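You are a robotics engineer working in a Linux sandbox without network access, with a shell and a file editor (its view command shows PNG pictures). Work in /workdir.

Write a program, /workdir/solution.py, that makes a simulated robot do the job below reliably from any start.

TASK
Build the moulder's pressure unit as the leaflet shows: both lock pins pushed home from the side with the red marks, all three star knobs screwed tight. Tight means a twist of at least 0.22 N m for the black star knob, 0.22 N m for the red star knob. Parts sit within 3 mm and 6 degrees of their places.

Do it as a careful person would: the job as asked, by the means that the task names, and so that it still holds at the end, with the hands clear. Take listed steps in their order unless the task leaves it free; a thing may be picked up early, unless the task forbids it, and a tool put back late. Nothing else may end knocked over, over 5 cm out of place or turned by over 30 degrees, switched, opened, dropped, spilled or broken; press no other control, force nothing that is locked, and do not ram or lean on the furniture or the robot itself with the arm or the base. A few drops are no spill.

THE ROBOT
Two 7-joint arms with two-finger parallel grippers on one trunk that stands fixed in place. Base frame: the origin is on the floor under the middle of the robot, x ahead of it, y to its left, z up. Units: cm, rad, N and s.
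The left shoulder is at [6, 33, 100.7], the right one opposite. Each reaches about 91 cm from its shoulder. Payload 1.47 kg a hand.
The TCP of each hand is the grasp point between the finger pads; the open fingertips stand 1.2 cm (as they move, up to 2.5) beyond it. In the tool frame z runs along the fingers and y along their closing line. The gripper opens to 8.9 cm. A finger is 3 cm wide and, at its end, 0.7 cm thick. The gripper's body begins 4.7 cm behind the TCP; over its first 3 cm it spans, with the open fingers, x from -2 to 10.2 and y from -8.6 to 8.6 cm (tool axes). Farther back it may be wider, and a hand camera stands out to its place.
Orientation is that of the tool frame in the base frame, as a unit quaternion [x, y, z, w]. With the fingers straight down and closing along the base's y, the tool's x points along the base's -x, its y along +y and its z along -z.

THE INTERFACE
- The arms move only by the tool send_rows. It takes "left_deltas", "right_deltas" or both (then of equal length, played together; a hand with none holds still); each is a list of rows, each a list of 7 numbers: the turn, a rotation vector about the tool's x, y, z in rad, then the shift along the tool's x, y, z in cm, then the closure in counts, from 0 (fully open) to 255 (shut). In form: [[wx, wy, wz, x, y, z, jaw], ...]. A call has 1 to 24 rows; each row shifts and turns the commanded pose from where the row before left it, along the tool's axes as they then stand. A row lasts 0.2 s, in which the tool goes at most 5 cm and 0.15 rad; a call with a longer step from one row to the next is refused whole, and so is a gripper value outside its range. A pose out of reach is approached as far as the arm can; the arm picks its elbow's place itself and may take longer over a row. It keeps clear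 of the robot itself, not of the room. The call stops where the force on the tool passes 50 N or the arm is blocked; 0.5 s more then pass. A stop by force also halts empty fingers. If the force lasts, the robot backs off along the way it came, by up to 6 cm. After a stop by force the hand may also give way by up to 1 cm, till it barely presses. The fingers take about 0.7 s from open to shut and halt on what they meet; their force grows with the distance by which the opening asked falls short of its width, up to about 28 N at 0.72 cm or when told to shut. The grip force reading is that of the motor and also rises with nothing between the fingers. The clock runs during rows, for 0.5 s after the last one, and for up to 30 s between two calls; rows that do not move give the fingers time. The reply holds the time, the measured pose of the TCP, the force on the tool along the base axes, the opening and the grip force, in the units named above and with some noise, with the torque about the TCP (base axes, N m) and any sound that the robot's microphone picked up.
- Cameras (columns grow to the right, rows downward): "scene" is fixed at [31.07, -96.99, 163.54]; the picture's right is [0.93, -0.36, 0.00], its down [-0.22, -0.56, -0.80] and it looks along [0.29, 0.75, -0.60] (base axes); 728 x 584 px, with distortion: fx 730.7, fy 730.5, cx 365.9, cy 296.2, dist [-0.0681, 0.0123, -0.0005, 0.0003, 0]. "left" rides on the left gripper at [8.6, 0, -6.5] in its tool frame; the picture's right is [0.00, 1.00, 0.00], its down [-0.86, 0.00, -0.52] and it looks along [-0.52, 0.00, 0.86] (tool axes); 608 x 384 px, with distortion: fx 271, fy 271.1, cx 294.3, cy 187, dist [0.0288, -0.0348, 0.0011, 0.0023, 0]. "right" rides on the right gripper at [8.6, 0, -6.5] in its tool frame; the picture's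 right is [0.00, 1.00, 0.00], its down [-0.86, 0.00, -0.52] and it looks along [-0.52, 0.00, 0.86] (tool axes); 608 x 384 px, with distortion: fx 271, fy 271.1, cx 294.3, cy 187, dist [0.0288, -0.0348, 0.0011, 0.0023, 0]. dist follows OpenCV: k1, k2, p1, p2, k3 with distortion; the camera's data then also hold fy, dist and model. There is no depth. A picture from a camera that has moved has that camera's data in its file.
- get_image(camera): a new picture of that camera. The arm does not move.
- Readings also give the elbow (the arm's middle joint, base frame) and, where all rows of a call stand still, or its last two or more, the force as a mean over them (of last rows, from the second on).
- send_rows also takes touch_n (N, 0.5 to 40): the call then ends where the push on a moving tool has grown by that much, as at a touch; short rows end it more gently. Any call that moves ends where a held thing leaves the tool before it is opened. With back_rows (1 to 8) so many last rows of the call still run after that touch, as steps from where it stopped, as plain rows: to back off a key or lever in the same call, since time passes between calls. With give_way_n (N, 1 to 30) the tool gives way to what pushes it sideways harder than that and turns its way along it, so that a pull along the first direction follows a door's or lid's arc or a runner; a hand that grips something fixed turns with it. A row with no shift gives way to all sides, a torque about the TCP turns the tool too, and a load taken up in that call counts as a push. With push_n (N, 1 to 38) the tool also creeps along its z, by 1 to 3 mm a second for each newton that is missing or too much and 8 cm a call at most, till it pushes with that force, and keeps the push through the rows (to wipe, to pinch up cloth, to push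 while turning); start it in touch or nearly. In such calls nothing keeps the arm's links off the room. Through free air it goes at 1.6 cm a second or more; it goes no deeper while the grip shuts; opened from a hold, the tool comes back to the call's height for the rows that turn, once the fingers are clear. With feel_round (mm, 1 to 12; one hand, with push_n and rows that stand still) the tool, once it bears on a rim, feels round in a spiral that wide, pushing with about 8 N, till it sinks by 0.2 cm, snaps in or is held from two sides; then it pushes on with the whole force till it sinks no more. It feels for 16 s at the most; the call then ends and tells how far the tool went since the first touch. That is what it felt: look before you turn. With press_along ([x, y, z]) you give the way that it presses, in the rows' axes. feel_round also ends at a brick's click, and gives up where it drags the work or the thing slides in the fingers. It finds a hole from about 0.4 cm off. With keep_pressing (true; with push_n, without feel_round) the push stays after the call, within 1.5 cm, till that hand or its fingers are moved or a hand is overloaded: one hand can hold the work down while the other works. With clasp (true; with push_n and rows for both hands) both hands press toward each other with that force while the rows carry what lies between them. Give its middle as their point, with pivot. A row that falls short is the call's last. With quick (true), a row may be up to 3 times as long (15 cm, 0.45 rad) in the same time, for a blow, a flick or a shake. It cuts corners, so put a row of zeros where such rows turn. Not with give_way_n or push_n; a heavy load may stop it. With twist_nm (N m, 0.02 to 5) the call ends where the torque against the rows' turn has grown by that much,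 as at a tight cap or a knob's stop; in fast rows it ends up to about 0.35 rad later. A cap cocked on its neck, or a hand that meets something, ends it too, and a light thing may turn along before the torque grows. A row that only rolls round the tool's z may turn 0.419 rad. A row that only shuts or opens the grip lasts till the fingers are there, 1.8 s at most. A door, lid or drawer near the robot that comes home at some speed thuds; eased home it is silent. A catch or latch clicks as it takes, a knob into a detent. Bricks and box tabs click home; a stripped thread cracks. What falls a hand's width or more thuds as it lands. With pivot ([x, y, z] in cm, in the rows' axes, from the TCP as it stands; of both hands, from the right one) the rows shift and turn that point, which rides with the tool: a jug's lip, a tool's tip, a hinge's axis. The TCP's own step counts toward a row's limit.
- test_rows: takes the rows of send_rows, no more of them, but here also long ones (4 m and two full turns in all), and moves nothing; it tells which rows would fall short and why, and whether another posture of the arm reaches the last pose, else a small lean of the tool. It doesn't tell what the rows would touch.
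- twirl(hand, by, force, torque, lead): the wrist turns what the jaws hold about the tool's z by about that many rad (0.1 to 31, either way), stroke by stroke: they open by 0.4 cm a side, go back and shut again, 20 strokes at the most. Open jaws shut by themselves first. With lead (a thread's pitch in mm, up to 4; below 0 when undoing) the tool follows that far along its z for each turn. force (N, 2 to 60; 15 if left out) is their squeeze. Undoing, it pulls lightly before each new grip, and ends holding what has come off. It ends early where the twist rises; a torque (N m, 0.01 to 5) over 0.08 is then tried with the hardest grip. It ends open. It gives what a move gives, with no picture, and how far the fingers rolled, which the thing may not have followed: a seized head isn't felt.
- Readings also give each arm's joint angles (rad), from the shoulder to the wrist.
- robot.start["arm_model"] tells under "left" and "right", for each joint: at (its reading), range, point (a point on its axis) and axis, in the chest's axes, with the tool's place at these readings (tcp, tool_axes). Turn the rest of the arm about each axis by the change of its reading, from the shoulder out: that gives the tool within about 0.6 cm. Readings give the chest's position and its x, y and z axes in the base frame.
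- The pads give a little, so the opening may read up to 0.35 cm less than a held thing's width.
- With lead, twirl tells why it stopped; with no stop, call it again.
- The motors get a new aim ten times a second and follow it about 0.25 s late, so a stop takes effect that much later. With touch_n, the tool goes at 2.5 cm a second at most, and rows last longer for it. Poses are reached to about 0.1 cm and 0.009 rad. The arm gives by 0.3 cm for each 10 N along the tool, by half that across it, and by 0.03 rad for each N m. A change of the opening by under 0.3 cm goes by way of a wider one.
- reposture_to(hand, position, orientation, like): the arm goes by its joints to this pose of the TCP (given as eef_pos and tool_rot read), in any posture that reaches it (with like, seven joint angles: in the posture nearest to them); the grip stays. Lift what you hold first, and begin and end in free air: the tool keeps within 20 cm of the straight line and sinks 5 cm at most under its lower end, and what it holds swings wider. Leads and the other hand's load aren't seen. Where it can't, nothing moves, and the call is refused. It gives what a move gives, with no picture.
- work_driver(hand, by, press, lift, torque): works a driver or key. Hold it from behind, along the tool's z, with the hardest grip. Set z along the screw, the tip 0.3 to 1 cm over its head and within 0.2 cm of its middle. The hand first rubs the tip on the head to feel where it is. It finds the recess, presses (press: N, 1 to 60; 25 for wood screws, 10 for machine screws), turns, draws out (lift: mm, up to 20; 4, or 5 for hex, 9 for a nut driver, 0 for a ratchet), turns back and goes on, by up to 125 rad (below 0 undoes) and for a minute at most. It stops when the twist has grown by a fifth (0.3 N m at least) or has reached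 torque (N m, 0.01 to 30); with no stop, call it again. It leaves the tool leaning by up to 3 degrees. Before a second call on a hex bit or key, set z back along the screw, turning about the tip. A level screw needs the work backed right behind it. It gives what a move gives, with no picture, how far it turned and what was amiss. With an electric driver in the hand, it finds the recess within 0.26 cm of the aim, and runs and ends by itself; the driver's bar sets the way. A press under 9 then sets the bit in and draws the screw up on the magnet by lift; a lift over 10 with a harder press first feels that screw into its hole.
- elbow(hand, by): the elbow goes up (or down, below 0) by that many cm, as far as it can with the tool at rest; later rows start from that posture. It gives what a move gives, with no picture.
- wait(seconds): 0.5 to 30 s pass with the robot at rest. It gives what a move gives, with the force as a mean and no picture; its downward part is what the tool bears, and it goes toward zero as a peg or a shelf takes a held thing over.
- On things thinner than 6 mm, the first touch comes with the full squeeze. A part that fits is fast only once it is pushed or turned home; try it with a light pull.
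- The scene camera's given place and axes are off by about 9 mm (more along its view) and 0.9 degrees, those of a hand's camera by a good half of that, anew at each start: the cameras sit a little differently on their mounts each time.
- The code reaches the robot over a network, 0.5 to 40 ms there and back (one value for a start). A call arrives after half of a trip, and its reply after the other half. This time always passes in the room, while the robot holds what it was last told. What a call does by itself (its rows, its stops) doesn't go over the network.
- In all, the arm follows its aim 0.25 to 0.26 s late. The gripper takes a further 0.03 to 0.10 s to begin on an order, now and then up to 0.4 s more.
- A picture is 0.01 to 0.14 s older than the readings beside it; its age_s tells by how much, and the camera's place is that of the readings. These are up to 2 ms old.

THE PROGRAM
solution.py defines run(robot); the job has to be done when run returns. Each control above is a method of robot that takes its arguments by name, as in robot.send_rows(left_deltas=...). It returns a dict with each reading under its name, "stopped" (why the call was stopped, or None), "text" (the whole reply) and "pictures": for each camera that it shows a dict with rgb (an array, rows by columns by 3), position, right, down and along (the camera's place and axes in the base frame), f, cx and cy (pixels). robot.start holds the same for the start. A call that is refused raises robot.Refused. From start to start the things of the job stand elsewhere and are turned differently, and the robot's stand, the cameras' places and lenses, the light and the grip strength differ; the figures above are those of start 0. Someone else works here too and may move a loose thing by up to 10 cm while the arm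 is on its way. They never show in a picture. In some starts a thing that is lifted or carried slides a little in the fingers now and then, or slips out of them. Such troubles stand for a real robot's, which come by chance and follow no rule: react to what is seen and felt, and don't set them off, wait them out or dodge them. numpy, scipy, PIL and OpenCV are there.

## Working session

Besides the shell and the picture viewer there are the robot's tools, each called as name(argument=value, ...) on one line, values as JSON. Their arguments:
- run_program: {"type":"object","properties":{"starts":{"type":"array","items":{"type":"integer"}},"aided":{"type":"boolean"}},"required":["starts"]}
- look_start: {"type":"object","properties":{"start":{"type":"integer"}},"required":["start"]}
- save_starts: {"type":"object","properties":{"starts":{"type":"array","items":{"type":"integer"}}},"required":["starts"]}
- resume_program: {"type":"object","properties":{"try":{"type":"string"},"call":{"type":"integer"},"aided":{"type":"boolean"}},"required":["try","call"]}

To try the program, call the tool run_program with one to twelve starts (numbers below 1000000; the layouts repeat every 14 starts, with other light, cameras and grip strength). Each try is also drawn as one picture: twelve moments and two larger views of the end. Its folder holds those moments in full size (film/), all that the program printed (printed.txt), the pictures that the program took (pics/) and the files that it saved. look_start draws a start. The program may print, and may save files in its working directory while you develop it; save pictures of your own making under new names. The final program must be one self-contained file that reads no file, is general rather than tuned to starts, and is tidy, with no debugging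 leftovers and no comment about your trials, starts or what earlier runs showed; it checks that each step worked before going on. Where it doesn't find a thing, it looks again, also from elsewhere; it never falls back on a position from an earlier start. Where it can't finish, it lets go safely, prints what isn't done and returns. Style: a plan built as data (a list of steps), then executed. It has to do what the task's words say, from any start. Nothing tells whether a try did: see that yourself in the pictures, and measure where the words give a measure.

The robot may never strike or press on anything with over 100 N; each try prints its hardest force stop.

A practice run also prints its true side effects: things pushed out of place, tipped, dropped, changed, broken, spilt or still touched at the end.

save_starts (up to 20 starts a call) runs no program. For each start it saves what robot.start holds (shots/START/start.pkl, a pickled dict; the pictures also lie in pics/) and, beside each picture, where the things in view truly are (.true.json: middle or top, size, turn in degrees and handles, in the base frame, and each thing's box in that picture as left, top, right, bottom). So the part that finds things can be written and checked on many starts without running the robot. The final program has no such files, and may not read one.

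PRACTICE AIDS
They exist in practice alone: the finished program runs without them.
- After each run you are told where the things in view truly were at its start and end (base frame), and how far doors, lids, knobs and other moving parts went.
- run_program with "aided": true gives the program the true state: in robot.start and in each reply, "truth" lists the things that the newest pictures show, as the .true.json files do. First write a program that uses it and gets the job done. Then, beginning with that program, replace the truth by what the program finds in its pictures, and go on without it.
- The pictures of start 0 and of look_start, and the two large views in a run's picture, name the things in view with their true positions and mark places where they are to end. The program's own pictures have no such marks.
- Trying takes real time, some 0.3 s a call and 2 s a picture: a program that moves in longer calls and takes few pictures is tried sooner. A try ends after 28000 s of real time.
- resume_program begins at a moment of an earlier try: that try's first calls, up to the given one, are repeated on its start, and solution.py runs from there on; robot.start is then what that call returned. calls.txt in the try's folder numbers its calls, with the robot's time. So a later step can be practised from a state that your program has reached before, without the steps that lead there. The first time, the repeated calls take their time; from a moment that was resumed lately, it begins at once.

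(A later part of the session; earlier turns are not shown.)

```bash
cd /workdir; cat src/h_job*
```

```text
# ---------------------------------------------------------------- the work

SURVEY_Y = {"left": (42, 14), "right": (-30, -6)}
SNUG, TIGHT = 0.12, 0.32
KNOB_OPEN, KNOB_LIGHT = 5.4, 3.95
TRIES = 5
PECKS = [(0, 0), (0, 0), *(radius * heading(angle)[:2] for radius in (0.15, 0.3) for angle in (0, 180, 60, 240, 120, 300))]


class Job:
    def __init__(self, robot):
        link = Link(robot)
        self.arms = [Arm(link, side) for side in ("left", "right")]
        self.scene = Scene()
        self.planner = Planner(self.scene)
        self.seated, self.last_seen = {}, {}

    # Getting about

    def nearest_first(self, point):
        return sorted(self.arms, key=lambda arm: np.linalg.norm(arm.shoulder - point))

    def go(self, arm, target):
        distance, angle = gap(arm.aim, target)
        if np.linalg.norm((target - arm.aim)[:2, 3]) > 2.5 or distance > 6 or angle > 15:
            (top, _), *stages = self.planner.route(arm, target)
            if gap(arm.aim, top)[0] > 0.1:
                arm.move(top, pace=1.5)
            for stage in stages:
                arm.swing(*stage)
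        if max(gap(arm.aim, target)) > 0.02 and arm.creep(target, pace=1.0):
            raise Trouble(f"the {arm.side} hand met something on its way")

    def park(self, arm):
        if gap(arm.aim, arm.rest)[0] > 3:
            self.go(arm, arm.rest)

    def travel(self, arm, target):
        for other in self.arms:
            if other is not arm:
                self.park(other)
        self.go(arm, target)

    # Looking

    def view_from(self, arm, tool):
        self.travel(arm, tool)
        return arm.look()

    def survey(self, arm):
        """Views of the arm's half of the table."""
        outer, inner = SURVEY_Y[arm.side]
        arm.set_opening(FULL_OPENING)
        for x, y, tilt in ((57, outer, 35), (57, inner, 35), (68, inner, 45), (68, outer, 45)):
            lean = leaning((0, 0, 0), 0, tilt)
            yield self.view_from(arm, moved(lean, (x, y, 107) - (lean @ CAMERA)[:3, 3]))

    def views_of(self, arm, point, count):
        """Views of a point from different sides."""
        for tool in self.planner.viewpoints(arm, point)[:count]:
            yield self.view_from(arm, tool)

    def take_stock(self):
        """Find the bed, how the cameras sit, the board and the parts."""
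        scene, overview, close, pad = self.scene, [], [], None
        scene.bodies.clear()
        for arm in self.arms:
            arm.camera.local = CAMERA
            overview += self.survey(arm)
            pad = pad or scene.find_pad(overview)
            close += self.views_of(arm, pad.local[:3, 3] + BED_TOP * Z, 4)
        scene.bodies.append(scene.calibrate(overview + close, pad))
        scene.find_board(overview)
        scene.add_parts(overview)

    def lose(self, part):
        self.scene.bodies.remove(part)
        self.seated = {seat: other for seat, other in self.seated.items() if other is not part}
        self.last_seen[part.kind] = part.pose_in()

    def look_for(self, seat):
        """Find a missing part: round where it was last seen, then all over the table. It may be in its seat."""
        kind, host = seat.kind, self.scene.one(seat.host)
        last = self.last_seen.get(kind, host.pose_in())
        spot = np.r_[last[:2, 3], BOARD_TOP + 1]
        arms = self.nearest_first(spot)
        arms[0].set_opening(FULL_OPENING)
        expected = [host.pose_in() @ seat.drawn_out(out) for out in np.arange(0, seat.depth, 0.8)]
        expected += [self.scene.board.local @ T for T in kind.holders]
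        views, found, rating = [], None, 0
        for more in (self.views_of(arms[0], spot, 3), *map(self.survey, arms)):
            views += more
            self.scene.keep_up(views)
            found, rating = self.scene.search(kind, views, expected, favour=0)
            if LIKELY < rating < SURE:
                views += self.views_of(self.nearest_first(found.local[:3, 3])[0], apply(found.local, kind.shape.middle), 3)
                found, rating = self.scene.search(kind, views, [found.local], favour=0)
            if rating > CREDIBLE:
                break
        if rating < LIKELY:
            raise Trouble(f"a {kind.name} is nowhere to be seen")
        self.scene.bodies.append(found)
        out = seat.standing_out(inverse(host.pose_in()) @ found.local)
        if out is not None and out < seat.stays + SEATED:
            self.seated[seat] = found
            found.attach(host)

    def refind(self, part, view):
        """Fit a lying part to a close view. If it does not seem to lie as it did, look from other sides too."""
        kind, views = part.kind, [view]
        self.lose(part)
        found, rating = self.scene.search(kind, views, [part.local], near=part.local[:3, 3], rounds=1)
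        if rating > LIKELY and (rating < CREDIBLE or not kind.agree(found.local, part.local)):
            views += self.views_of(view.arm, apply(found.local, kind.shape.middle), 2)
            found, rating = self.scene.search(kind, views, [found.local, part.local], favour=0, near=found.local[:3, 3], rounds=1)
        if rating < CREDIBLE:
            raise Trouble(f"the {kind.name} is not where it was")
        part.local = found.local
        self.scene.keep_up(views)
        self.scene.bodies.append(part)

    def sight_unit(self, arm):
        view = arm.look()
        if self.scene.track_unit(view) < 0.3:
            self.scene.find_unit(list(self.views_of(arm, self.scene.one(BED).local[:3, 3], 3)))
            raise Trouble("the unit had to be found anew")
        return view

    def inspect(self, arm, seat, out):
        """Measure from pictures how far the part in a seat, thought to stand out by so much, does so."""
        part, measured = self.seated[seat], None
        part.local = expected = part.kind.nearest_like(seat.drawn_out(out), part.local)
        point = apply(part.pose_in(), part.kind.shape.centres[0])
        others = sorted(self.planner.viewpoints(arm, point), key=lambda tool: -self.scene.showing(part, (tool @ CAMERA)[:3, 3]))
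        here = [arm.aim] if gap(arm.aim, part.pose_in())[0] < 18 else []
        for tool in here + others[:3]:
            self.travel(arm, tool)
            view = self.sight_unit(arm)
            part.local = expected
            found = seat.standing_out(part.local) if self.scene.track_placed(view, part, seat) > 0.4 else None
            part.local = expected = part.kind.nearest_like(expected, part.local)
            measured = measured if found is None else found
            if found is not None and abs(found - out) < SEATED:
                self.scene.track_unit(view)
                return found
        if measured is None:
            self.lose(part)
            raise Trouble(f"the {part.kind.name} is not seen in its place")
        part.local = moved(expected, (out - measured) * seat.way)
        return measured

    # Handling

    def approach(self, carry):
        """Bring the fingers to a part; returns the tool pose aimed at, or None if things lie otherwise than planned."""
        arm, part, kind, planned = carry.arm, carry.part, carry.part.kind, carry.part.local
        arm.set_opening(carry.grips.width + carry.grips.gap)
        ready = backed(planned @ carry.grip, STAND_OFF)
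        view = self.view_from(arm, ready)
        if self.scene.showing(part, view.camera[:3, 3]) > 0.4:
            self.refind(part, view)
        target = kind.nearest_like(part.local, planned) @ carry.grip
        if not kind.agree(part.local, planned) or self.planner.room([target, backed(target, 3)], arm.opening, part) < -0.2:
            return None
        if gap(arm.aim, ready)[0] > 1:
            self.go(arm, ready)
        arm.creep(backed(target, 3), pace=1.0) or arm.creep(backed(target, 2), target)
        if gap(arm.tool, target)[0] > 0.35:
            raise Trouble(f"the fingers met something by the {kind.name}")
        return target

    def pick(self, carry):
        """Take hold of a part; returns False if things lie otherwise than planned."""
        arm, part, target = carry.arm, carry.part, self.approach(carry)
        if target is None:
            return False
        arm.set_opening(0)
        if abs(arm.opening - carry.grips.width) > 0.4:
            self.lose(part)
            raise Trouble(f"the fingers missed the {part.kind.name}")
        slid = (inverse(arm.tool) @ target)[:3, 3] * [1, 0, 1]
        part.parent, part.local = arm, moved(inverse(target) @ part.local, slid)
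        arm.held, arm.held_width = part, arm.opening
        return True

    def check_hold(self, arm):
        if abs(arm.opening - arm.held_width) > 0.5:
            raise Trouble(f"the {arm.held.kind.name} slipped from the fingers")

    def line_up(self, arm, seat, goal, doubtful):
        """Hold the part before its seat, and correct the goal from pictures till they agree with it."""
        part = arm.held
        for _ in range(5):
            ready = moved(goal, -(seat.depth - seat.short + 1.2) * self.scene.locate(seat)[1])
            high, low = ((self.planner.raised(arm, ready, rise) or [ready])[0] for rise in (6, 2))
            above = self.view_from(arm, high)
            self.go(arm, low)
            self.check_hold(arm)
            view = arm.look() if seat.host is BOARD else self.sight_unit(arm)
            self.scene.track_held(view.against(above), part, doubtful)
            home = part.kind.nearest_like(self.scene.locate(seat)[0], goal @ part.local)
            distance, angle = gap(goal @ part.local, home)
            goal = home @ inverse(part.local)
            if distance < 0.3 and angle < 2:
                return goal
            if distance > 1 or angle > 6:
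                goal = self.planner.goal(arm, seat)
            if goal is None:
                break
        raise Trouble(f"the {part.kind.name} cannot be lined up as it is held")

    def press_in(self, arm, seat, goal):
        """Bring the part in by touch; returns whether it went in, and draws it back if not."""
        way, depth = self.scene.locate(seat)[1], seat.depth - seat.short
        beyond = 0.0 if seat.short else 0.4

        def left():
            return (goal - arm.tool)[:3, 3] @ way

        if not arm.creep(moved(goal, -(depth + 0.5) * way), touch=4):
            arm.creep(moved(goal, -(depth + 0.2) * way), moved(goal, beyond * way), pace=0.25, touch=4)
        if seat.host is not BOARD and left() > 0.2:
            arm.creep(moved(arm.tool, 0.6 * way), pace=0.1, touch=8)
            if 0.2 < left() < depth - 0.5:
                arm.creep(moved(arm.tool, (left() + beyond) * way), pace=0.2, touch=10)
        self.check_hold(arm)
        if seat.host is BOARD or left() < 0.3:
            return True
        arm.move(moved(arm.tool, (left() - depth - 1.2) * way), pace=0.5)
        return False

    def release(self, arm):
        part, arm.held = arm.held, None
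        part.attach(None)
        arm.set_opening(arm.held_width + RELEASE_GAP)
        arm.move(backed(arm.aim, 1.5), backed(arm.aim, STAND_OFF), pace=1.5)
        return part

    def deliver(self, arm, seat, goal):
        """Put the part in the hand into a seat and let go."""
        for number, (ahead, aside) in enumerate(PECKS):
            goal = self.line_up(arm, seat, goal, doubtful=number == 3)
            across = frame((0, 0, 0), self.scene.locate(seat)[1], goal[:3, 1])
            if self.press_in(arm, seat, moved(goal, apply(across, (ahead, aside, 0)))):
                part = self.release(arm)
                if seat.lean:
                    part.local = part.kind.nearest_like(self.scene.board.local @ seat.home, part.local)
                return part
        self.set_aside(arm)
        raise Trouble(f"the {seat.kind.name} does not go in")

    def set_aside(self, arm):
        """Lay what the hand holds on a free spot, or else on what is under it."""
        for stop in itertools.chain.from_iterable(self.planner.free_seats([arm], arm.held)):
            goal = self.planner.goal(arm, stop)
            if goal is not None:
                return self.deliver(arm, stop, goal)
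        arm.creep(moved(arm.tool, (TABLE_TOP - arm.tool[2, 3]) * Z), touch=4)
        return self.lose(self.release(arm))

    def take_up(self, carry):
        taken = self.pick(carry)
        if taken:
            carry.arm.move(moved(carry.arm.aim, 2 * Z), pace=0.5)
        return taken

    def drag(self, carry):
        """Draw a part along by one end, and let that end down."""
        arm, offset = carry.arm, (carry.goal - carry.part.local @ carry.grip)[:3, 3]
        if self.pick(carry):
            arm.creep(moved(arm.tool, 0.2 * Z), moved(arm.tool, 0.2 * Z + offset), touch=8)
            arm.creep(moved(arm.tool, -1.3 * Z), pace=0.2, touch=3)
            self.lose(self.release(arm))

    def shove(self, carry):
        """Push a part along with shut fingers, or draw it along under them."""
        arm, offset = carry.arm, (carry.goal - carry.part.local @ carry.grip)[:3, 3] * [1, 1, 0]
        if self.approach(carry) is not None:
            self.lose(carry.part)
            if carry.grips is pushes():
                arm.creep(moved(arm.tool, offset), touch=6)
                arm.move(moved(arm.tool, -0.5 * unit(offset)))
            elif arm.creep(moved(arm.tool, -1.5 * Z), pace=0.1, touch=3):
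                arm.follow(moved(arm.aim, offset), pace=0.25, push_n=5, touch_n=15)
            arm.move(backed(arm.aim, STAND_OFF), pace=1.5)

    def prepare(self, seat):
        """Have a part lie so that one carry brings it to the seat; returns that carry, or None if it is there."""
        kind, scene = seat.kind, self.scene
        for _ in range(10):
            for arm in self.arms:
                if arm.held:
                    self.set_aside(arm)
            if not scene.loose(kind) or kind in self.last_seen and sum(body.kind is kind for body in scene.bodies) < kind.count:
                self.look_for(seat)
            if seat in self.seated:
                return None
            leg = self.planner.next_leg(self.arms, [*filter(scene.is_on_bed, scene.loose(kind))] or scene.loose(kind), seat)
            if leg.stop is seat:
                return leg.carry
            if leg.carry.grips in (pushes(), presses()):
                self.shove(leg.carry)
            elif leg.stop is None:
                self.drag(leg.carry)
            elif self.take_up(leg.carry):
                self.deliver(leg.carry.arm, leg.stop, leg.carry.goal)
        raise Trouble(f"there is no way to bring the {kind.name} to its place")

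    def fetch(self, seat):
        """Get a part for the seat into a hand; returns the arm and its goal, or None if a part is there."""
        for arm in self.arms:
            if arm.held and arm.held.kind is seat.kind and (goal := self.planner.goal(arm, seat)) is not None:
                return arm, goal
        for _ in range(4):
            carry = self.prepare(seat)
            if carry is None or self.take_up(carry):
                return carry and (carry.arm, carry.goal)
        raise Trouble(f"the {seat.kind.name} does not lie as it seemed to")

    # The steps

    def fit_part(self, seat):
        fetched = None if seat in self.seated else self.fetch(seat)
        if fetched:
            arm, goal = fetched
            part = self.seated[seat] = self.deliver(arm, seat, goal)
            part.attach(self.scene.one(seat.host))
            if self.inspect(arm, seat, seat.stays) > seat.stays + SEATED and seat.kind is not PIN:
                self.lose(part)
                raise Trouble(f"the {part.kind.name} is stuck on its way")

    def push_pin(self, seat, push):
        """Push a pin with shut fingers; returns how far it then stands out by feel. A pin's head sags, so that its
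        tip may catch on the far wall: the fingers rise as they push."""
        arm, out = push.arm, max(seat.standing_out(self.seated[seat].local) or 0, 0)
        arm.set_opening(0)
        self.travel(arm, backed(moved(push.goal, -(out + 1) * self.scene.locate(seat)[1]), STAND_OFF))
        self.sight_unit(arm)
        goal, way = self.scene.one(BED).local @ seat.home @ push.grip, self.scene.locate(seat)[1]
        arm.creep(moved(goal, -(out + 1) * way), pace=1.0)
        if gap(arm.tool, moved(goal, -(out + 1) * way))[0] > 0.35:
            raise Trouble("the fingers met something by the pin")
        for aside in (0, 0.25, -0.25, 0):
            low, high = moved(goal, -(out + 0.3) * way - 0.2 * Z), moved(goal, (0.8 - out) * way + 0.2 * Z + aside * np.cross(way, Z))
            if not arm.creep(low, high, pace=0.15, touch=8) and out > 0.3:
                arm.creep(moved(goal, 0.5 * way), pace=0.15, touch=8)
            out = (goal - arm.tool)[:3, 3] @ way
            arm.move(moved(arm.tool, -0.6 * way))
            if out < 0.35:
                break
        arm.move(backed(arm.aim, STAND_OFF), pace=1.5)
        return max(out - 0.1, 0)

    def lock(self, seat):
        """Put a pin in, and push it with shut fingers till it is seen to be home."""
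        self.fit_part(seat)
        pin = self.seated[seat]
        out = seat.standing_out(pin.local)
        if out is None or out < SEATED:
            out = self.inspect(self.nearest_first(pin.pose_in()[:3, 3])[0], seat, 0)
        for _ in range(2):
            if out > SEATED / 2 and (push := self.planner.push(self.arms, pin, seat)):
                out = self.inspect(push.arm, seat, self.push_pin(seat, push))
        if out > SEATED:
            raise Trouble("the pin is not home")

    def run_down(self, arm, start, thread):
        """Turn a knob with light strokes down so much thread, till it is snug."""
        sunk, advance = 0.0, PITCH * STROKE / (2 * np.pi)
        for _ in range(12):
            arm.set_opening(KNOB_LIGHT)
            snug = arm.roll(STROKE, 0.4, advance, twist_nm=SNUG)
            sunk = min(sunk + advance, thread)
            arm.set_opening(KNOB_OPEN)
            arm.roll_back(moved(start, -sunk * Z))
            if snug:
                return

    def tighten(self, arm):
        """Turn a knob in small steps with a hard grip till it resists enough; returns whether it did."""
        free = arm.twist()
        arm.set_opening(0)
        twist = 0.0
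        for _ in range(40):
            arm.roll(0.05 if twist > 0.15 else 0.1, 0.03)
            twist = arm.twist() - free
            if twist > TIGHT:
                break
        arm.set_opening(KNOB_OPEN)
        return twist > TIGHT

    def fasten(self, seat):
        """Put a knob on its stud and screw it tight."""
        self.fit_part(seat)
        knob = self.seated[seat]
        arm, start = self.planner.over_knob(self.arms, apply(knob.pose_in(), 2 * Z))
        arm.set_opening(KNOB_OPEN)
        self.travel(arm, backed(start, STAND_OFF))
        before = knob.pose_in()
        self.sight_unit(arm)
        start = moved(start, (knob.pose_in() - before)[:3, 3])
        if arm.creep(backed(start, 2.5), pace=1.0) or arm.creep(backed(start, 2.0), start):
            raise Trouble("the fingers met something by the knob")
        self.run_down(arm, start, KNOB_THREAD + min(seat.standing_out(knob.local) or 0, 0))
        tight = self.tighten(arm)
        arm.move(backed(arm.aim, STAND_OFF), pace=1.5)
        if self.inspect(arm, seat, -KNOB_THREAD) > SEATED - KNOB_THREAD or not tight:
            raise Trouble(f"the {knob.kind.name} is not tight")

    def recover(self):
        """After trouble: note what has left the fingers, and draw empty hands back."""
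        self.arms[0].link.call("wait", seconds=1.0)
        for arm in self.arms:
            if arm.held and abs(arm.opening - arm.held_width) > 0.5:
                print(f"The {arm.held.kind.name} has left the fingers.")
                self.lose(arm.held)
                arm.held = None
            if not arm.held and self.planner.room(arm.tool, arm.opening, extra=2.0) < 1:
                arm.set_opening(min(arm.opening + RELEASE_GAP, FULL_OPENING))
                arm.follow(backed(arm.aim, STAND_OFF), pace=1.0)

    def attempt(self, step):
        for number in range(TRIES):
            try:
                if number:
                    self.recover()
                step.action(self, *step.arguments)
                return True
            except Exception as trouble:
                print(f"{step.name}: {trouble}")
        return False

    def withdraw(self):
        for arm in self.arms:
            try:
                self.recover()
                if arm.held:
                    self.set_aside(arm)
                self.park(arm)
            except Trouble as trouble:
                print(f"The {arm.side} hand is not clear: {trouble}")


# ---------------------------------------------------------------- the plan


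@dataclass
class Step:
    name: str
    action: object
    arguments: tuple = ()


def steps(name, action, seats):
    return [Step(name if len(seats) == 1 else f"{name} {number + 1}", action, (seat,)) for number, seat in enumerate(seats)]


ENDS = (SOCKET_X, -SOCKET_X)
STUD_ABOVE_BAR = UPRIGHT_TOP - SHOULDER
PIN_SEATS = [Seat(PIN, BED, shift(x, -SOCKET_FACE - PIN_HEAD, PIN_HEIGHT) @ turn(X, -90), PIN_LENGTH - PIN_HEAD, 1.7, Y) for x in ENDS]
BAR_SEAT = Seat(BAR, BED, shift(z=BED_TOP + SHOULDER), STUD_ABOVE_BAR)
PLAN = [
    Step("look over the table", Job.take_stock),
    Step("lay the bridge bar ready", Job.prepare, (BAR_SEAT,)),
    *steps("stand upright", Job.fit_part, [Seat(UPRIGHT, BED, shift(x, 0, BED_TOP), SOCKET_TOP - BED_TOP) for x in ENDS]),
    *steps("push in lock pin", Job.lock, PIN_SEATS),
    *steps("put on side guide", Job.fit_part, [Seat(GUIDE, BED, shift(x, 0, BED_TOP), DOWEL_TOP - BED_TOP) for x in (DOWEL_X, -DOWEL_X)]),
    *steps("lay in the pressure plate", Job.fit_part, [Seat(PLATE, BED, shift(z=PLATE_HEIGHT), 0.6)]),
    *steps("put on the gap sleeve", Job.fit_part, [Seat(SLEEVE, PLATE, shift(z=BOSS_TOP), PLATE_TOP - BOSS_TOP)]),
    *steps("put on the bridge bar", Job.fit_part, [BAR_SEAT]),
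    *steps("put on washer", Job.fit_part,
           [Seat(WASHER, BAR, shift(x, 0, BAR_THICKNESS), STUD_ABOVE_BAR - BAR_THICKNESS, 0.5) for x in ENDS]),
    *steps("screw on black star knob", Job.fasten,
           [Seat(BLACK_KNOB, BAR, shift(x, 0, STUD_ABOVE_BAR - KNOB_LEAD_IN), KNOB_LEAD_IN) for x in ENDS]),
    *steps("screw on the red star knob", Job.fasten, [Seat(RED_KNOB, BAR, shift(z=BAR_THICKNESS + KNOB_THREAD), KNOB_LEAD_IN)]),
    *steps("check lock pin", Job.lock, PIN_SEATS),
]


def run(robot):
    job = Job(robot)
    for number, step in enumerate(PLAN):
        if not job.attempt(step):
            print("Not done:", "; ".join(later.name for later in PLAN[number:]))
            break
    else:
        print("The pressure unit is built.")
    job.withdraw()
```

```bash
cd /workdir; cat src/g_planner*
```

```text
# ---------------------------------------------------------------- choosing grips and paths

RELEASE_GAP, STAND_OFF = 1.0, 6.0
HANDY, LEAST_ROOM, GRAZE = 2.5, 0.35, 0.1
COST = operator.attrgetter("cost")
STROKE = 5.2
CARRY_STAGE, CARRY_HEIGHT, EDGE_MARGIN = 9.0, 4.2, 13.0
ASIDE = (0, -0.7, 0.7, -1.1, 1.1)


@dataclass(eq=False)
class Grips:
    """Ways to hold a part across one width: tool poses in the part's frame, and what speaks against each.
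    The fingers come to the part opened by gap."""
    width: float
    poses: np.ndarray
    costs: np.ndarray
    gap: float = 1.8


def grips(width, closing, centres, depths, alongs=(0,), rolls=(0,), spins=(0,), cost=0.0, gap=1.8):
    """All leans of the fingers round some points of a part; deep and square grips near the first point cost least."""
    poses, costs = [], []
    for spin, centre, roll, tilt, depth, along in itertools.product(spins, centres, rolls, range(-180, 180, 10), depths, alongs):
        lean = turn(Z, spin) @ frame(centre, X if closing[2] else -Z, closing) @ turn(X, roll) @ turn(Y, tilt)
        poses.append(lean @ shift(along, 0, depth - tip_reach(width)))
        shallow = (depths[0] - depth) / max(depths[0], 0.5)
        costs.append(cost + 0.5 * shallow + 0.4 * along ** 2 + abs(roll) / 15 + 0.1 * math.dist(centre, centres[0]))
    return Grips(width, np.array(poses), np.array(costs), gap)


def on_axis(*heights):
    return [(0, 0, z) for z in heights]


def bar_grips(offsets, most_strain):
    """The bar may lie at the edge of reach, so the fingers may be rolled round it and bite with their corners.
    It swings unless they bear on enough of it, near its middle."""
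    poses, costs = [], []
    for x, roll, tilt, bite in itertools.product(offsets, range(-21, 22, 3), range(-50, 51, 10), (1.4, 1.0, 0.85, 0.7, 0.6, 0.5)):
        (sin_roll, sin_tilt), (cos_roll, cos_tilt) = np.abs(np.sin(np.radians([roll, tilt]))), np.cos(np.radians([roll, tilt]))
        strain = (abs(x) + 0.5) * max(sin_tilt * cos_tilt / bite, 1 / 3)
        if strain < most_strain:
            sink = (bite - 0.5 + 1.65 * sin_roll) / cos_roll - 1.5 * sin_tilt
            lean = frame((x, 0, 0.5), -Z, Y) @ turn(X, roll) @ shift(np.clip(tilt / 25, -1, 1), 0, sink) @ turn(Y, tilt)
            poses.append(lean @ shift(z=-tip_reach(3.3)))
            costs.append(2 / bite - 2.4 + 1.2 * strain + abs(roll) / 30)
    return Grips(3.3, np.array(poses), np.array(costs), 1.1)


def usual_grips(kind):
    if kind is UPRIGHT:
        return [grips(width, closing, on_axis(6.0), (1.3, 0.6), ASIDE[:3]) for width, closing in ((1.8, X), (2.6, Y))]
    if kind is PIN:
        return [grips(1.4, Y, on_axis(0.6), (0.9, 0.6, 0.35), ASIDE)]
    if kind is GUIDE:
        return [grips(1.6, X, [(0, y, 1.6) for y in (0, -2, 2, -3, 3, -4, 4)], (1.2, 0.7, 0.3), rolls=(0, -10, 10))]
    if kind is PLATE:
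        return [grips(2.37, Y, on_axis(3.0), (0.9, 0.5, 0.2), ASIDE[:3], spins=range(0, 180, 15))]
    if kind is SLEEVE:
        return [grips(1.8, Y, on_axis(1.5), (1.0, 0.6, 0.3), ASIDE)]
    if kind is BAR:
        return [bar_grips((0, -1, 1, -2, 2), 1.3)]
    if kind is WASHER:
        return [grips(2.6, Y, on_axis(0.25), (0.6, 0.35, 0.15, 0.03), ASIDE)]
    return [grips(4.15, Y, on_axis(2.0), (1.2, 0.7, 0.4), (0, -0.5, 0.5)), grips(2.0, Y, on_axis(0.6), (0.7, 0.4), ASIDE[1:], cost=0.5)]


def other_grips(kind):
    """Grips for a part that lies awkwardly."""
    if kind is UPRIGHT:
        return [grips(width, closing, on_axis(5, 6.3, 3.5, 2, 1), (1.0, 0.5, 0.1), ASIDE) for width, closing in ((1.8, X), (2.6, Y))]
    if kind is PIN:
        return [grips(0.56, Y, on_axis(2.9, 3.7, 4.5), (0.6, 0.3, 0.15), ASIDE, cost=1),
                *(grips(5.3, closing, on_axis(2.65), (0.6, 0.25), ASIDE[:3], cost=1) for closing in (Z, -Z))]
    if kind is GUIDE:
        return [grips(2.18, Z, [(0, y, 1.09) for y in (0, -2, 2, -3.5, 3.5, -4.7, 4.7, -5.7, 5.7)], (0.6, 0.2, -0.2, -0.5))]
    if kind is PLATE:
        return [grips(0.75, Y, on_axis(6.5, 7.5), (1.2, 0.6), spins=range(0, 180, 15), cost=1)]
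    if kind is SLEEVE:
        return [grips(SLEEVE_LENGTH, Z, on_axis(SLEEVE_LENGTH / 2), (0.7, 0.3), ASIDE[:3], cost=1)]
    if kind is WASHER:
        return [grips(2.6, Y, on_axis(0.25), (0.1, 0), (-1.3, 1.3), cost=1)]
    return [bar_grips((-3, 3, -4, 4), 1.7)] if kind is BAR else []


@functools.cache
def grips_for(kind):
    """The usual grips; then, at more cost, the others, and all of them with the fingers barely open."""
    usual, other = usual_grips(kind), other_grips(kind)
    return usual + [replace(g, costs=g.costs + 1.5) for g in other] + [replace(g, costs=g.costs + 2.5, gap=0.6) for g in usual + other]


@functools.cache
def pushes():
    """Tool poses, in a pin's frame, in which the shut fingers touch its head from behind with their foremost edge.
    They touch it low, lest they ride over it and tip it."""
    poses, costs = [], []
    for spin, lean, low in itertools.product((0, 90, 180, 270), (-40, -30, -20, -10, *range(0, 61, 5)), (0.35, 0.15, -0.05)):
        edge = shift(x=-low) @ frame((0, 0, 0), -X, Y) @ turn(Y, lean)
        poses.append(edge @ shift(-0.8 if spin % 180 else -1.5, 0, -tip_reach(0)) @ turn(Z, spin))
        costs.append(2 * (0.35 - low) + abs(lean - 15) / 40 + 2 * (lean < 0))
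    return Grips(0.1, np.array(poses), np.array(costs), 0.0)


@functools.cache
def presses():
    """Tool poses in which the shut fingers stand on the origin with a corner."""
    tips, poses = np.array(list(itertools.product((-1.5, 1.5), (-0.75, 0.75), [tip_reach(0)]))), []
    for towards, tilt, spin in itertools.product(range(0, 360, 20), (4, 12, 22, 35, 50), range(0, 360, 30)):
        lean = leaning((0, 0, 0), towards, tilt) @ turn(Z, spin)
        corners = apply(lean, tips)
        poses += [moved(lean, -corner) for corner in corners if corner[2] < corners[:, 2].min() + 0.01]
    return Grips(0.1, np.array(poses), np.zeros(len(poses)), 0.0)


@functools.cache
def hand_points(opening, corners_only=False):
    """Points on the hand, and the room that each should keep: the more, the farther from the fingertips, and most
    before the lens."""
    shapes = (finger_shape(opening), 0.6), (housing_shape(), 1.2)
    signs = np.array([[1, 1, 1], [1, -1, 1], [-1, 1, 1], [-1, -1, 1]])
    points = np.vstack([(s.centres[~s.round, None] + s.halves[~s.round, None] * signs).reshape(-1, 3) if corners_only
                        else s.skin(spacing) for s, spacing in shapes])
    wanted = np.interp(-points[:, 2], [-1, 0, 4.7, 12, 24], [0.45, 0.5, 1.2, 1.5, 3.0])
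    return np.vstack([points, apply(CAMERA, 0.5 * Z)]), np.append(wanted, 6.0)


def backed(tool, distance):
    return tool @ shift(z=-distance)


def cheapest(rough, exact, most=100, best=(np.inf, None)):
    """The cost and result of the best choice; exact(index) gives both, and a cost no lower than the rough one."""
    for index in np.argsort(rough)[:most]:
        if rough[index] >= best[0]:
            break
        best = min(best, exact(index), key=FIRST)
    return best


@dataclass
class Carry:
    """How an arm takes a part (grip: the tool in the part's frame) and how its tool stands when the part is home."""
    cost: float
    arm: Arm
    part: Body
    grips: Grips
    grip: np.ndarray
    goal: np.ndarray


@dataclass
class Leg:
    """A carry on a part's way, to its own seat or to a stopover; with no stop, the part is dragged or shoved."""
    cost: float
    stop: Seat
    carry: Carry


class Planner:
    def __init__(self, scene):
        self.scene = scene
        self.picks = {}

    def room(self, tools, opening, skip=None, load=None, extra=0.0):
        """The least room round the hand and its load at the tool poses, as a share of what they should keep."""
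        points, wanted = hand_points(round(opening, 1))
        if load is not None:
            points = np.vstack([points, apply(load.local, load.kind.skin)])
            wanted = np.pad(wanted, (0, len(load.kind.skin)), constant_values=1.0)
        return (self.scene.distance(apply_each(np.reshape(tools, (-1, 4, 4)), points) + GRAZE * Z, skip) / (wanted + extra)).min()

    def awkwardness(self, arm, tools, width, gap):
        """What speaks against each tool pose: its lean, the arm's stretch, and things near the hand."""
        flat = tools.reshape(-1, 4, 4)
        lift, roll = np.degrees(np.arcsin(flat[:, 2, :2].clip(-1, 1))).T
        spare = arm.spare_reach(flat)
        wrist = angle_between(np.cross(Z, flat[:, :3, 1]), (flat[:, :3, 3] - arm.shoulder) * [1, 1, 0])
        costs = ((lift - 20) / 35) ** 2 + (roll / 25) ** 2 + (np.maximum(4 - spare, 0) / 4) ** 2 + (wrist / 160) ** 4
        possible = np.flatnonzero((flat[:, 2, 2] < -0.3) & (spare > 0.5) & (np.abs(roll) < 40))
        points, wanted = hand_points(round(width + gap, 1), True)
        points = apply_each(flat[possible], points + (tip_reach(width) - tip_reach(width + gap)) * Z)
        room = (self.scene.distance(points + GRAZE * Z) / wanted).min(1)
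        result = np.full(len(flat), np.inf)
        result[possible] = costs[possible] + np.where(room < LEAST_ROOM, np.inf, np.maximum(0, 1 - room))
        result[possible] += 0.15 * self.scene.behind_board(points).max(1)
        return result.reshape(tools.shape[:-2])

    def best_pose(self, arm, tools, rough, width, gap, path, part=None, most=6):
        """The cost and index of the best tool pose that the arm reaches, and can come to or leave along a path of
        shifts with the fingers at width, and along its z with the fingers opened by gap. Strikes out poses that fail."""
        def exact(index):
            tool = tools[index]
            holding = [moved(tool, offset) for offset in (np.zeros(3), *path)]
            leaving = [backed(tool, share * STAND_OFF) for share in (0, 0.25, 0.6, 1)]
            room = self.room(leaving, width + gap)
            if room < LEAST_ROOM or self.room(holding, width, part) < 0 or not arm.solve([tool, holding[-1], leaving[-1]])[1].all():
                rough[index] = np.inf
            return rough[index] + 0.6 * max(0, 0.9 - room), index

        return cheapest(rough, exact, most)

    def seat_poses(self, seat):
        """The poses in which a part is let go at a seat, and shifts back from there along its way."""
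        place, way = self.scene.locate(seat)
        return place @ seat.kind.alike, [-share * (seat.depth + 1 - seat.short) * way for share in (0.5, 1)]

    def pick_costs(self, arm, part, choices):
        """The tool poses of some grips on a part as it lies, by grip and by like turn, and what speaks against each."""
        key = arm, choices, part.local.tobytes()
        if key not in self.picks:
            level = frame(part.local[:3, 3], part.local[:3, 2], np.cross(Z, part.local[:3, 2]) + 0.05 * Y)
            tools = (level if part.kind.round else part.local) @ part.kind.alike @ choices.poses[:, None]
            self.picks[key] = tools, self.awkwardness(arm, tools, choices.width, choices.gap)
        return self.picks[key]

    def carry(self, arms, part, seat, limit=np.inf):
        """The best way to bring a part to a seat in one grip, at less cost than the limit; or None."""
        (homes, path), best = self.seat_poses(seat), (limit, None)
        for choices, arm in itertools.product(grips_for(part.kind), arms):
            if choices.costs.min() >= best[0]:
                continue
            (picks, pick_costs), places = self.pick_costs(arm, part, choices), homes @ choices.poses[:, None]
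            usable = choices.costs + pick_costs.min(1) < best[0]
            place_costs = np.full(places.shape[:2], np.inf)
            with self.scene.without(part):
                place_costs[usable] = self.awkwardness(arm, places[usable], choices.width, RELEASE_GAP)

            def exact(g):
                pick_cost, i = self.best_pose(arm, picks[g], pick_costs[g], choices.width, choices.gap, [2 * Z], part)
                if i is not None:
                    with self.scene.without(part):
                        place_cost, j = self.best_pose(arm, places[g], place_costs[g], choices.width, RELEASE_GAP, path)
                    if j is not None:
                        cost = choices.costs[g] + pick_cost + place_cost
                        return cost, Carry(cost, arm, part, choices, inverse(part.local) @ picks[g, i], places[g, j])
                return np.inf, None

            best = cheapest(choices.costs + pick_costs.min(1) + place_costs.min(1), exact, best=best)
        return best[1]

    def goal(self, arm, seat):
        """The best tool pose in which the part in the hand is at a seat, or None."""
        homes, path = self.seat_poses(seat)
        tools = homes @ inverse(arm.held.local)
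        rough = self.awkwardness(arm, tools, arm.held_width, RELEASE_GAP)
        index = self.best_pose(arm, tools, rough, arm.held_width, RELEASE_GAP, path)[1]
        return None if index is None else tools[index]

    def push(self, arms, pin, seat):
        """The best way to push a pin home with shut fingers, or None."""
        home, way = pin.parent.pose_in() @ seat.home, self.scene.locate(seat)[1]
        choices, found = pushes(), []
        path = [-back * way for back in (1.5, seat.short + 1.5)]
        tools = (home @ PIN.alike @ choices.poses[:, None]).reshape(-1, 4, 4)
        for arm in arms:
            with self.scene.without(pin):
                rough = self.awkwardness(arm, tools, choices.width, 0) + np.repeat(choices.costs, len(PIN.alike))
                cost, index = self.best_pose(arm, tools, rough, choices.width, 0, path, most=48)
            if index is not None:
                found.append(Carry(cost, arm, pin, choices, inverse(home) @ tools[index], tools[index]))
        return min(found, key=COST, default=None)

    def over_knob(self, arms, centre):
        """The arm and tool pose, as upright as can be, from which a knob's star can be turned far."""
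        for tilt in range(0, 19, 3):
            tools = [backed(leaning(centre, arm.bearing(centre), tilt), tip_reach(4.15) - 1.0) for arm in arms]
            spare = [arm.spare_reach(np.array([tool, backed(tool, STAND_OFF)])).min() for arm, tool in zip(arms, tools)]
            if max(spare) > 0.7:
                return arms[np.argmax(spare)], tools[np.argmax(spare)] @ turn(Z, -np.degrees(STROKE / 2))
        raise Trouble("the knob is out of reach")

    def free_seats(self, arms, part):
        """Seats on the board with room for the part and a hand: a list for each way of lying and spot. The handiest
        come first, then those that both arms reach."""
        kind, board = part.kind, self.scene.board.local
        skins = {body: apply(inverse(board) @ body.pose_in(), body.kind.skin) for body in self.scene.bodies if body is not part}
        things = KDTree(np.vstack([*skins.values(), BOARD.skin[BOARD.skin[:, 2] > 0]])[:, :2])
        spots = np.stack(np.meshgrid(np.arange(-36, 37, 2.0), np.arange(-12, 13, 2.0), [0]), -1).reshape(-1, 3)
        places, by_bed = apply(board, spots), KDTree(skins[self.scene.one(BED)]).query(spots)[0]
        stretch = np.abs([np.linalg.norm((places - arm.shoulder)[:, :2], axis=1) - 62 for arm in arms])
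        far = np.linalg.norm(places - part.pose_in()[:3, 3], axis=1)
        rough = 0.2 * stretch.min(0) + 0.1 * stretch.max(0) + np.maximum(0, 9 - by_bed) + 0.05 * far
        for rest in kind.rests:
            lays = np.array([turn(Z, yaw) @ kind.lying(rest) for yaw in range(0, rest[2], 45)])
            outlines = spots[:, None, None, :2] + apply_each(lays, spread_out(kind.skin, 40))[..., :2]
            free = things.query(outlines)[0].min(2)
            costs = rough[:, None] + np.where(free > 1, 3 * np.maximum(0, 4 - free), np.inf)
            for _ in range(4):
                best = costs.min(1).argmin()
                yield [Seat(kind, BOARD, moved(lay, spots[best]), 0, lean=lean)
                       for lay in lays[costs[best] < costs[best].min() + 5] for lean in kind.leans]
                costs += np.where(np.linalg.norm(spots - spots[best], axis=1) < 8, np.inf, 0.2 * stretch.max(0))[:, None]

    def onward_cost(self, arms, part, lay, seat, limit):
        """What the carry to a seat would cost if the part lay otherwise."""
        lay, part.local = part.local, lay
        carry = self.carry(arms, part, seat, limit)
        part.local = lay
        return carry.cost if carry else np.inf

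    def drags(self, arms, bar, seat):
        """Legs that draw the bar lengthwise by its leading end, to where its middle is easier to hold."""
        ends, top = bar_grips((-11.5, -10, 10, 11.5), 9), BAR.skin[BAR.skin[:, 2] > 0.9]
        tools = (bar.local @ BAR.alike @ ends.poses[:, None]).reshape(-1, 4, 4)
        for arm, slide in itertools.product(arms, (-16, -12, -8, 8, 12, 16)):
            offset = slide * bar.local[:3, 0] * [1, 1, 0]
            if self.scene.distance(apply(bar.local, top) + offset + 0.15 * Z, bar).min() > 0.9:
                rough = self.awkwardness(arm, tools, ends.width, ends.gap) + np.repeat(ends.costs, len(BAR.alike))
                rough[(tools - bar.local)[:, :3, 3] @ offset < 0] = np.inf
                cost, index = self.best_pose(arm, tools, rough, ends.width, ends.gap, [offset / 2, offset], bar, 200)
                if index is not None:
                    onward = self.onward_cost(arms, bar, moved(bar.local, offset - 0.3 * Z), seat, np.inf)
                    carry = Carry(cost, arm, bar, ends, inverse(bar.local) @ tools[index], moved(tools[index], offset))
                    yield Leg(onward + 0.2 * cost - 1.5, None, carry)

    def shove(self, arms, part):
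        """The best way to push a part with shut fingers, or to draw it along under them, to where it has more room; or None."""
        scene, skin = self.scene, apply(part.local, part.kind.skin)
        middle = skin.mean(0)
        things = np.vstack([apply(body.pose_in(), body.kind.skin) for body in scene.bodies if body is not part])
        things = KDTree(things[things[:, 2] > skin[:, 2].min() + 0.3, :2])
        lengthwise = np.linalg.svd((skin - middle)[:, :2], full_matrices=False)[2][0]
        angles = np.r_[yaw_of(scene.one(BED).local) + np.arange(0, 360, 30),
                       np.degrees(math.atan2(*lengthwise[::-1])) + np.arange(0, 360, 90)]
        offsets = np.array([length * heading(angle) for angle in angles for length in (2, 3, 4.5, 7)])

        def drawback(offset):
            end = middle + offset
            track = skin + np.linspace(0, 1, 12)[1:, None, None] * offset + 0.3 * Z
            if scene.distance(track, part).min() < -0.15 or end[0] < min(WORKSPACE[0, 0] + 7, middle[0]):
                return np.inf
            room = np.minimum(things.query((skin + offset)[:, :2])[0], 3)
            stretch = min(np.linalg.norm((end - arm.shoulder)[:2]) for arm in arms)
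            return 12 - 2 * room.mean() - 2 * room.min() + 0.1 * np.linalg.norm(offset) + 0.5 * max(0, stretch - 68)

        rough = np.array([drawback(offset) for offset in offsets])

        def behind(way):
            across = np.cross(way, Z)
            strip = skin[np.abs((skin - middle) @ across) < 0.8]
            rear = strip[strip @ way < (strip @ way).min() + 0.3].mean(0)
            return [frame(rear - back * way + aside * across, way, across) @ turn(Z, roll)
                    for back, aside, roll in itertools.product((0.6, 1.2), (0, -0.6, 0.6), (0, -20, 20))]

        def above(offset):
            spots = [middle + 0.9 * apply(turn(Z, angle), unit(offset)) for angle in (0, -70, 70)]
            tops = np.array([skin[np.argmax(skin[:, 2] - 2 * np.linalg.norm((skin - spot)[:, :2], axis=1))] for spot in spots])
            backed_up = scene.distance((tops + offset) * [1, 1, 0] + (skin[:, 2].min() - 0.4) * Z, part) < -0.2
            return [pose(top + 0.6 * Z) for top in tops[backed_up] if np.ptp(skin[:, 2]) < 3]

        def exact(index):
            way, found = unit(offsets[index]), []
            methods = (pushes(), behind(way), 0.8 * way), (presses(), above(offsets[index]), -0.6 * Z)
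            for arm, (choices, starts, lead) in itertools.product(arms, (method for method in methods if method[1])):
                tools = (np.array(starts)[:, None] @ choices.poses).reshape(-1, 4, 4)
                path = [lead + share * offsets[index] for share in (0, 0.25, 0.5, 0.75, 1)]
                costs = self.awkwardness(arm, tools, choices.width, 0) + np.tile(choices.costs, len(starts))
                cost, i = self.best_pose(arm, tools, costs, choices.width, 0, path, part, 60)
                if i is not None:
                    cost = rough[index] + 0.3 * cost
                    found.append((cost, Carry(cost, arm, part, choices, inverse(part.local) @ tools[i], moved(tools[i], path[-1]))))
            return min(found, key=FIRST, default=(np.inf, None))

        return cheapest(rough, exact, 32)[1]

    def stopovers(self, arms, part, seat, limit):
        """Legs that carry a part to a free spot, to be taken anew from there; the handiest first."""
        for stops in self.free_seats(arms, part):
            carries = {stop: carry for stop in stops if (carry := self.carry(arms, part, stop, limit + 1))}
            for stop, carry in sorted(carries.items(), key=lambda item: item[1].cost):
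                onward = self.onward_cost(arms, part, self.scene.board.local @ stop.home, seat, min(limit, 2 * HANDY))
                yield Leg(max(onward, carry.cost - 1), stop, carry)

    def next_leg(self, arms, parts, seat):
        """The best next leg for one of the parts on its way to a seat."""
        self.picks.clear()
        direct = min(filter(None, (self.carry(arms, part, seat) for part in parts)), key=COST, default=None)
        part, best = (direct.part, Leg(direct.cost - 1.5, seat, direct)) if direct else (parts[0], Leg(np.inf, None, None))
        if best.cost > HANDY and part.kind is BAR:
            best = min([best, *self.drags(arms, part, seat)], key=COST)
        detours = itertools.islice(self.stopovers(arms, part, seat, best.cost), 16)
        while best.cost > HANDY + 0.5 * (best.stop is not seat) and (leg := next(detours, None)):
            best = min(best, leg, key=COST) if best.carry else leg
        best.carry = best.carry or self.shove(arms, part)
        if best.carry is None:
            raise Trouble(f"there is no way to take the {part.kind.name}")
        return best

    def raised(self, arm, tool, rise, like=None):
        """A reachable pose so far above the tool, drawn back as far as is needed; and its joint angles."""
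        inward = unit((arm.shoulder - tool[:3, 3]) * [1, 1, 0])
        tools = np.array([moved(tool, rise * Z + back * inward) for back in np.linspace(0, 0.8 * rise, 7)])
        joints, reached = arm.solve(tools, like)
        depth = self.scene.behind_board(apply_each(tools, hand_points(FULL_OPENING, True)[0])).max(1)
        index = np.argmin(np.where(reached, depth + 0.01 * np.arange(7), np.inf))
        return (tools[index], joints[index]) if reached.any() else None

    def is_clear(self, arm, first, last, samples):
        """Whether the hand and its load keep well clear of things as the joints go from one posture to another."""
        path = arm.forward(np.linspace(first, last, samples))[0]
        low = apply_each(path, hand_points(round(arm.opening, 1), True)[0])[..., 2].min()
        return low > BOARD_TOP + (3.0 if arm.held else 7.0) and all(
            self.room(tools, arm.opening, load=arm.held, extra=1.8) > 1 for tools in (path[[0, -1]], path))

    def route(self, arm, target):
        """Poses with their joint angles: one to rise to, and those to swing through to above the target."""
        rises = (0, 3, 6, 10, 14, 19)
        starts = [self.raised(arm, arm.aim, rise, arm.joints) for rise in rises]
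        ends = [self.raised(arm, target, rise) for rise in rises]
        for a, b in sorted(itertools.product(range(len(rises)), repeat=2), key=sum):
            if starts[a] and ends[b] and self.is_clear(arm, starts[a][1], ends[b][1], 30):
                return self.low_route(arm, starts[:a + 1], ends[:b + 1]) if arm.held else [starts[a], ends[b]]
        raise Trouble(f"the {arm.side} arm has no free path")

    def low_route(self, arm, starts, ends):
        """A route for a load, made from the clear one between the last of the starts and of the ends. It goes in short
        stages, low and away from the table's edge, so that a part that slips stays on the table."""
        count = int(gap(starts[-1][0], ends[-1][0])[0] / CARRY_STAGE) + 2
        postures = np.linspace(starts[-1][1], ends[-1][1], count)[1:-1]
        stages = [starts[-1], *zip(arm.forward(postures)[0], postures), ends[-1]]
        inland = self.scene.board.local[0, 3] + TABLE_ROUND_BOARD[0, 0] + EDGE_MARGIN

        def variants(tool, posture):
            tools = np.array([moved(tool, (ahead, 0, -down)) for ahead in (0, 3, 6) for down in np.arange(0, 16, 1.5)])
            joints, reached = arm.solve(tools, posture)
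            x, _, z = apply_each(tools @ arm.held.local, arm.held.kind.skin).min(1).T
            risk = z + 1.5 * np.maximum(inland - x, 0)
            better = reached & (risk < risk[0]) & (z > BOARD_TOP + CARRY_HEIGHT)
            return [(tools[i], joints[i]) for i in np.argsort(risk, kind="stable") if better[i]]

        def joins(stage, other):
            return gap(stage[0], other[0])[0] < 1.5 * CARRY_STAGE and self.is_clear(arm, stage[1], other[1], 7)

        for k, choices in 2 * list(enumerate([starts, *itertools.starmap(variants, stages[1:-1]), ends])):
            neighbours = stages[:k][-1:] + stages[k + 1:k + 2]
            stages[k] = next((choice for choice in choices if choice and all(joins(choice, other) for other in neighbours)), stages[k])
        return stages

    def viewpoints(self, arm, point):
        """Tool poses from which the camera sees a point from different sides."""
        found = []
        for bearing, tilt in ((0, 12), (-65, 35), (65, 35), (0, 52), (-35, 48), (35, 48)):
            lean = leaning((0, 0, 0), arm.bearing(point) + bearing, tilt)
            camera = lean @ CAMERA
            tools = np.array([moved(lean, point - distance * camera[:3, 2] - camera[:3, 3]) for distance in (27, 29, 32)])
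            found += [tool for tool in tools[arm.solve(tools)[1]] if self.room(tool, FULL_OPENING, extra=2.0) > 1][:1]
        return found
```

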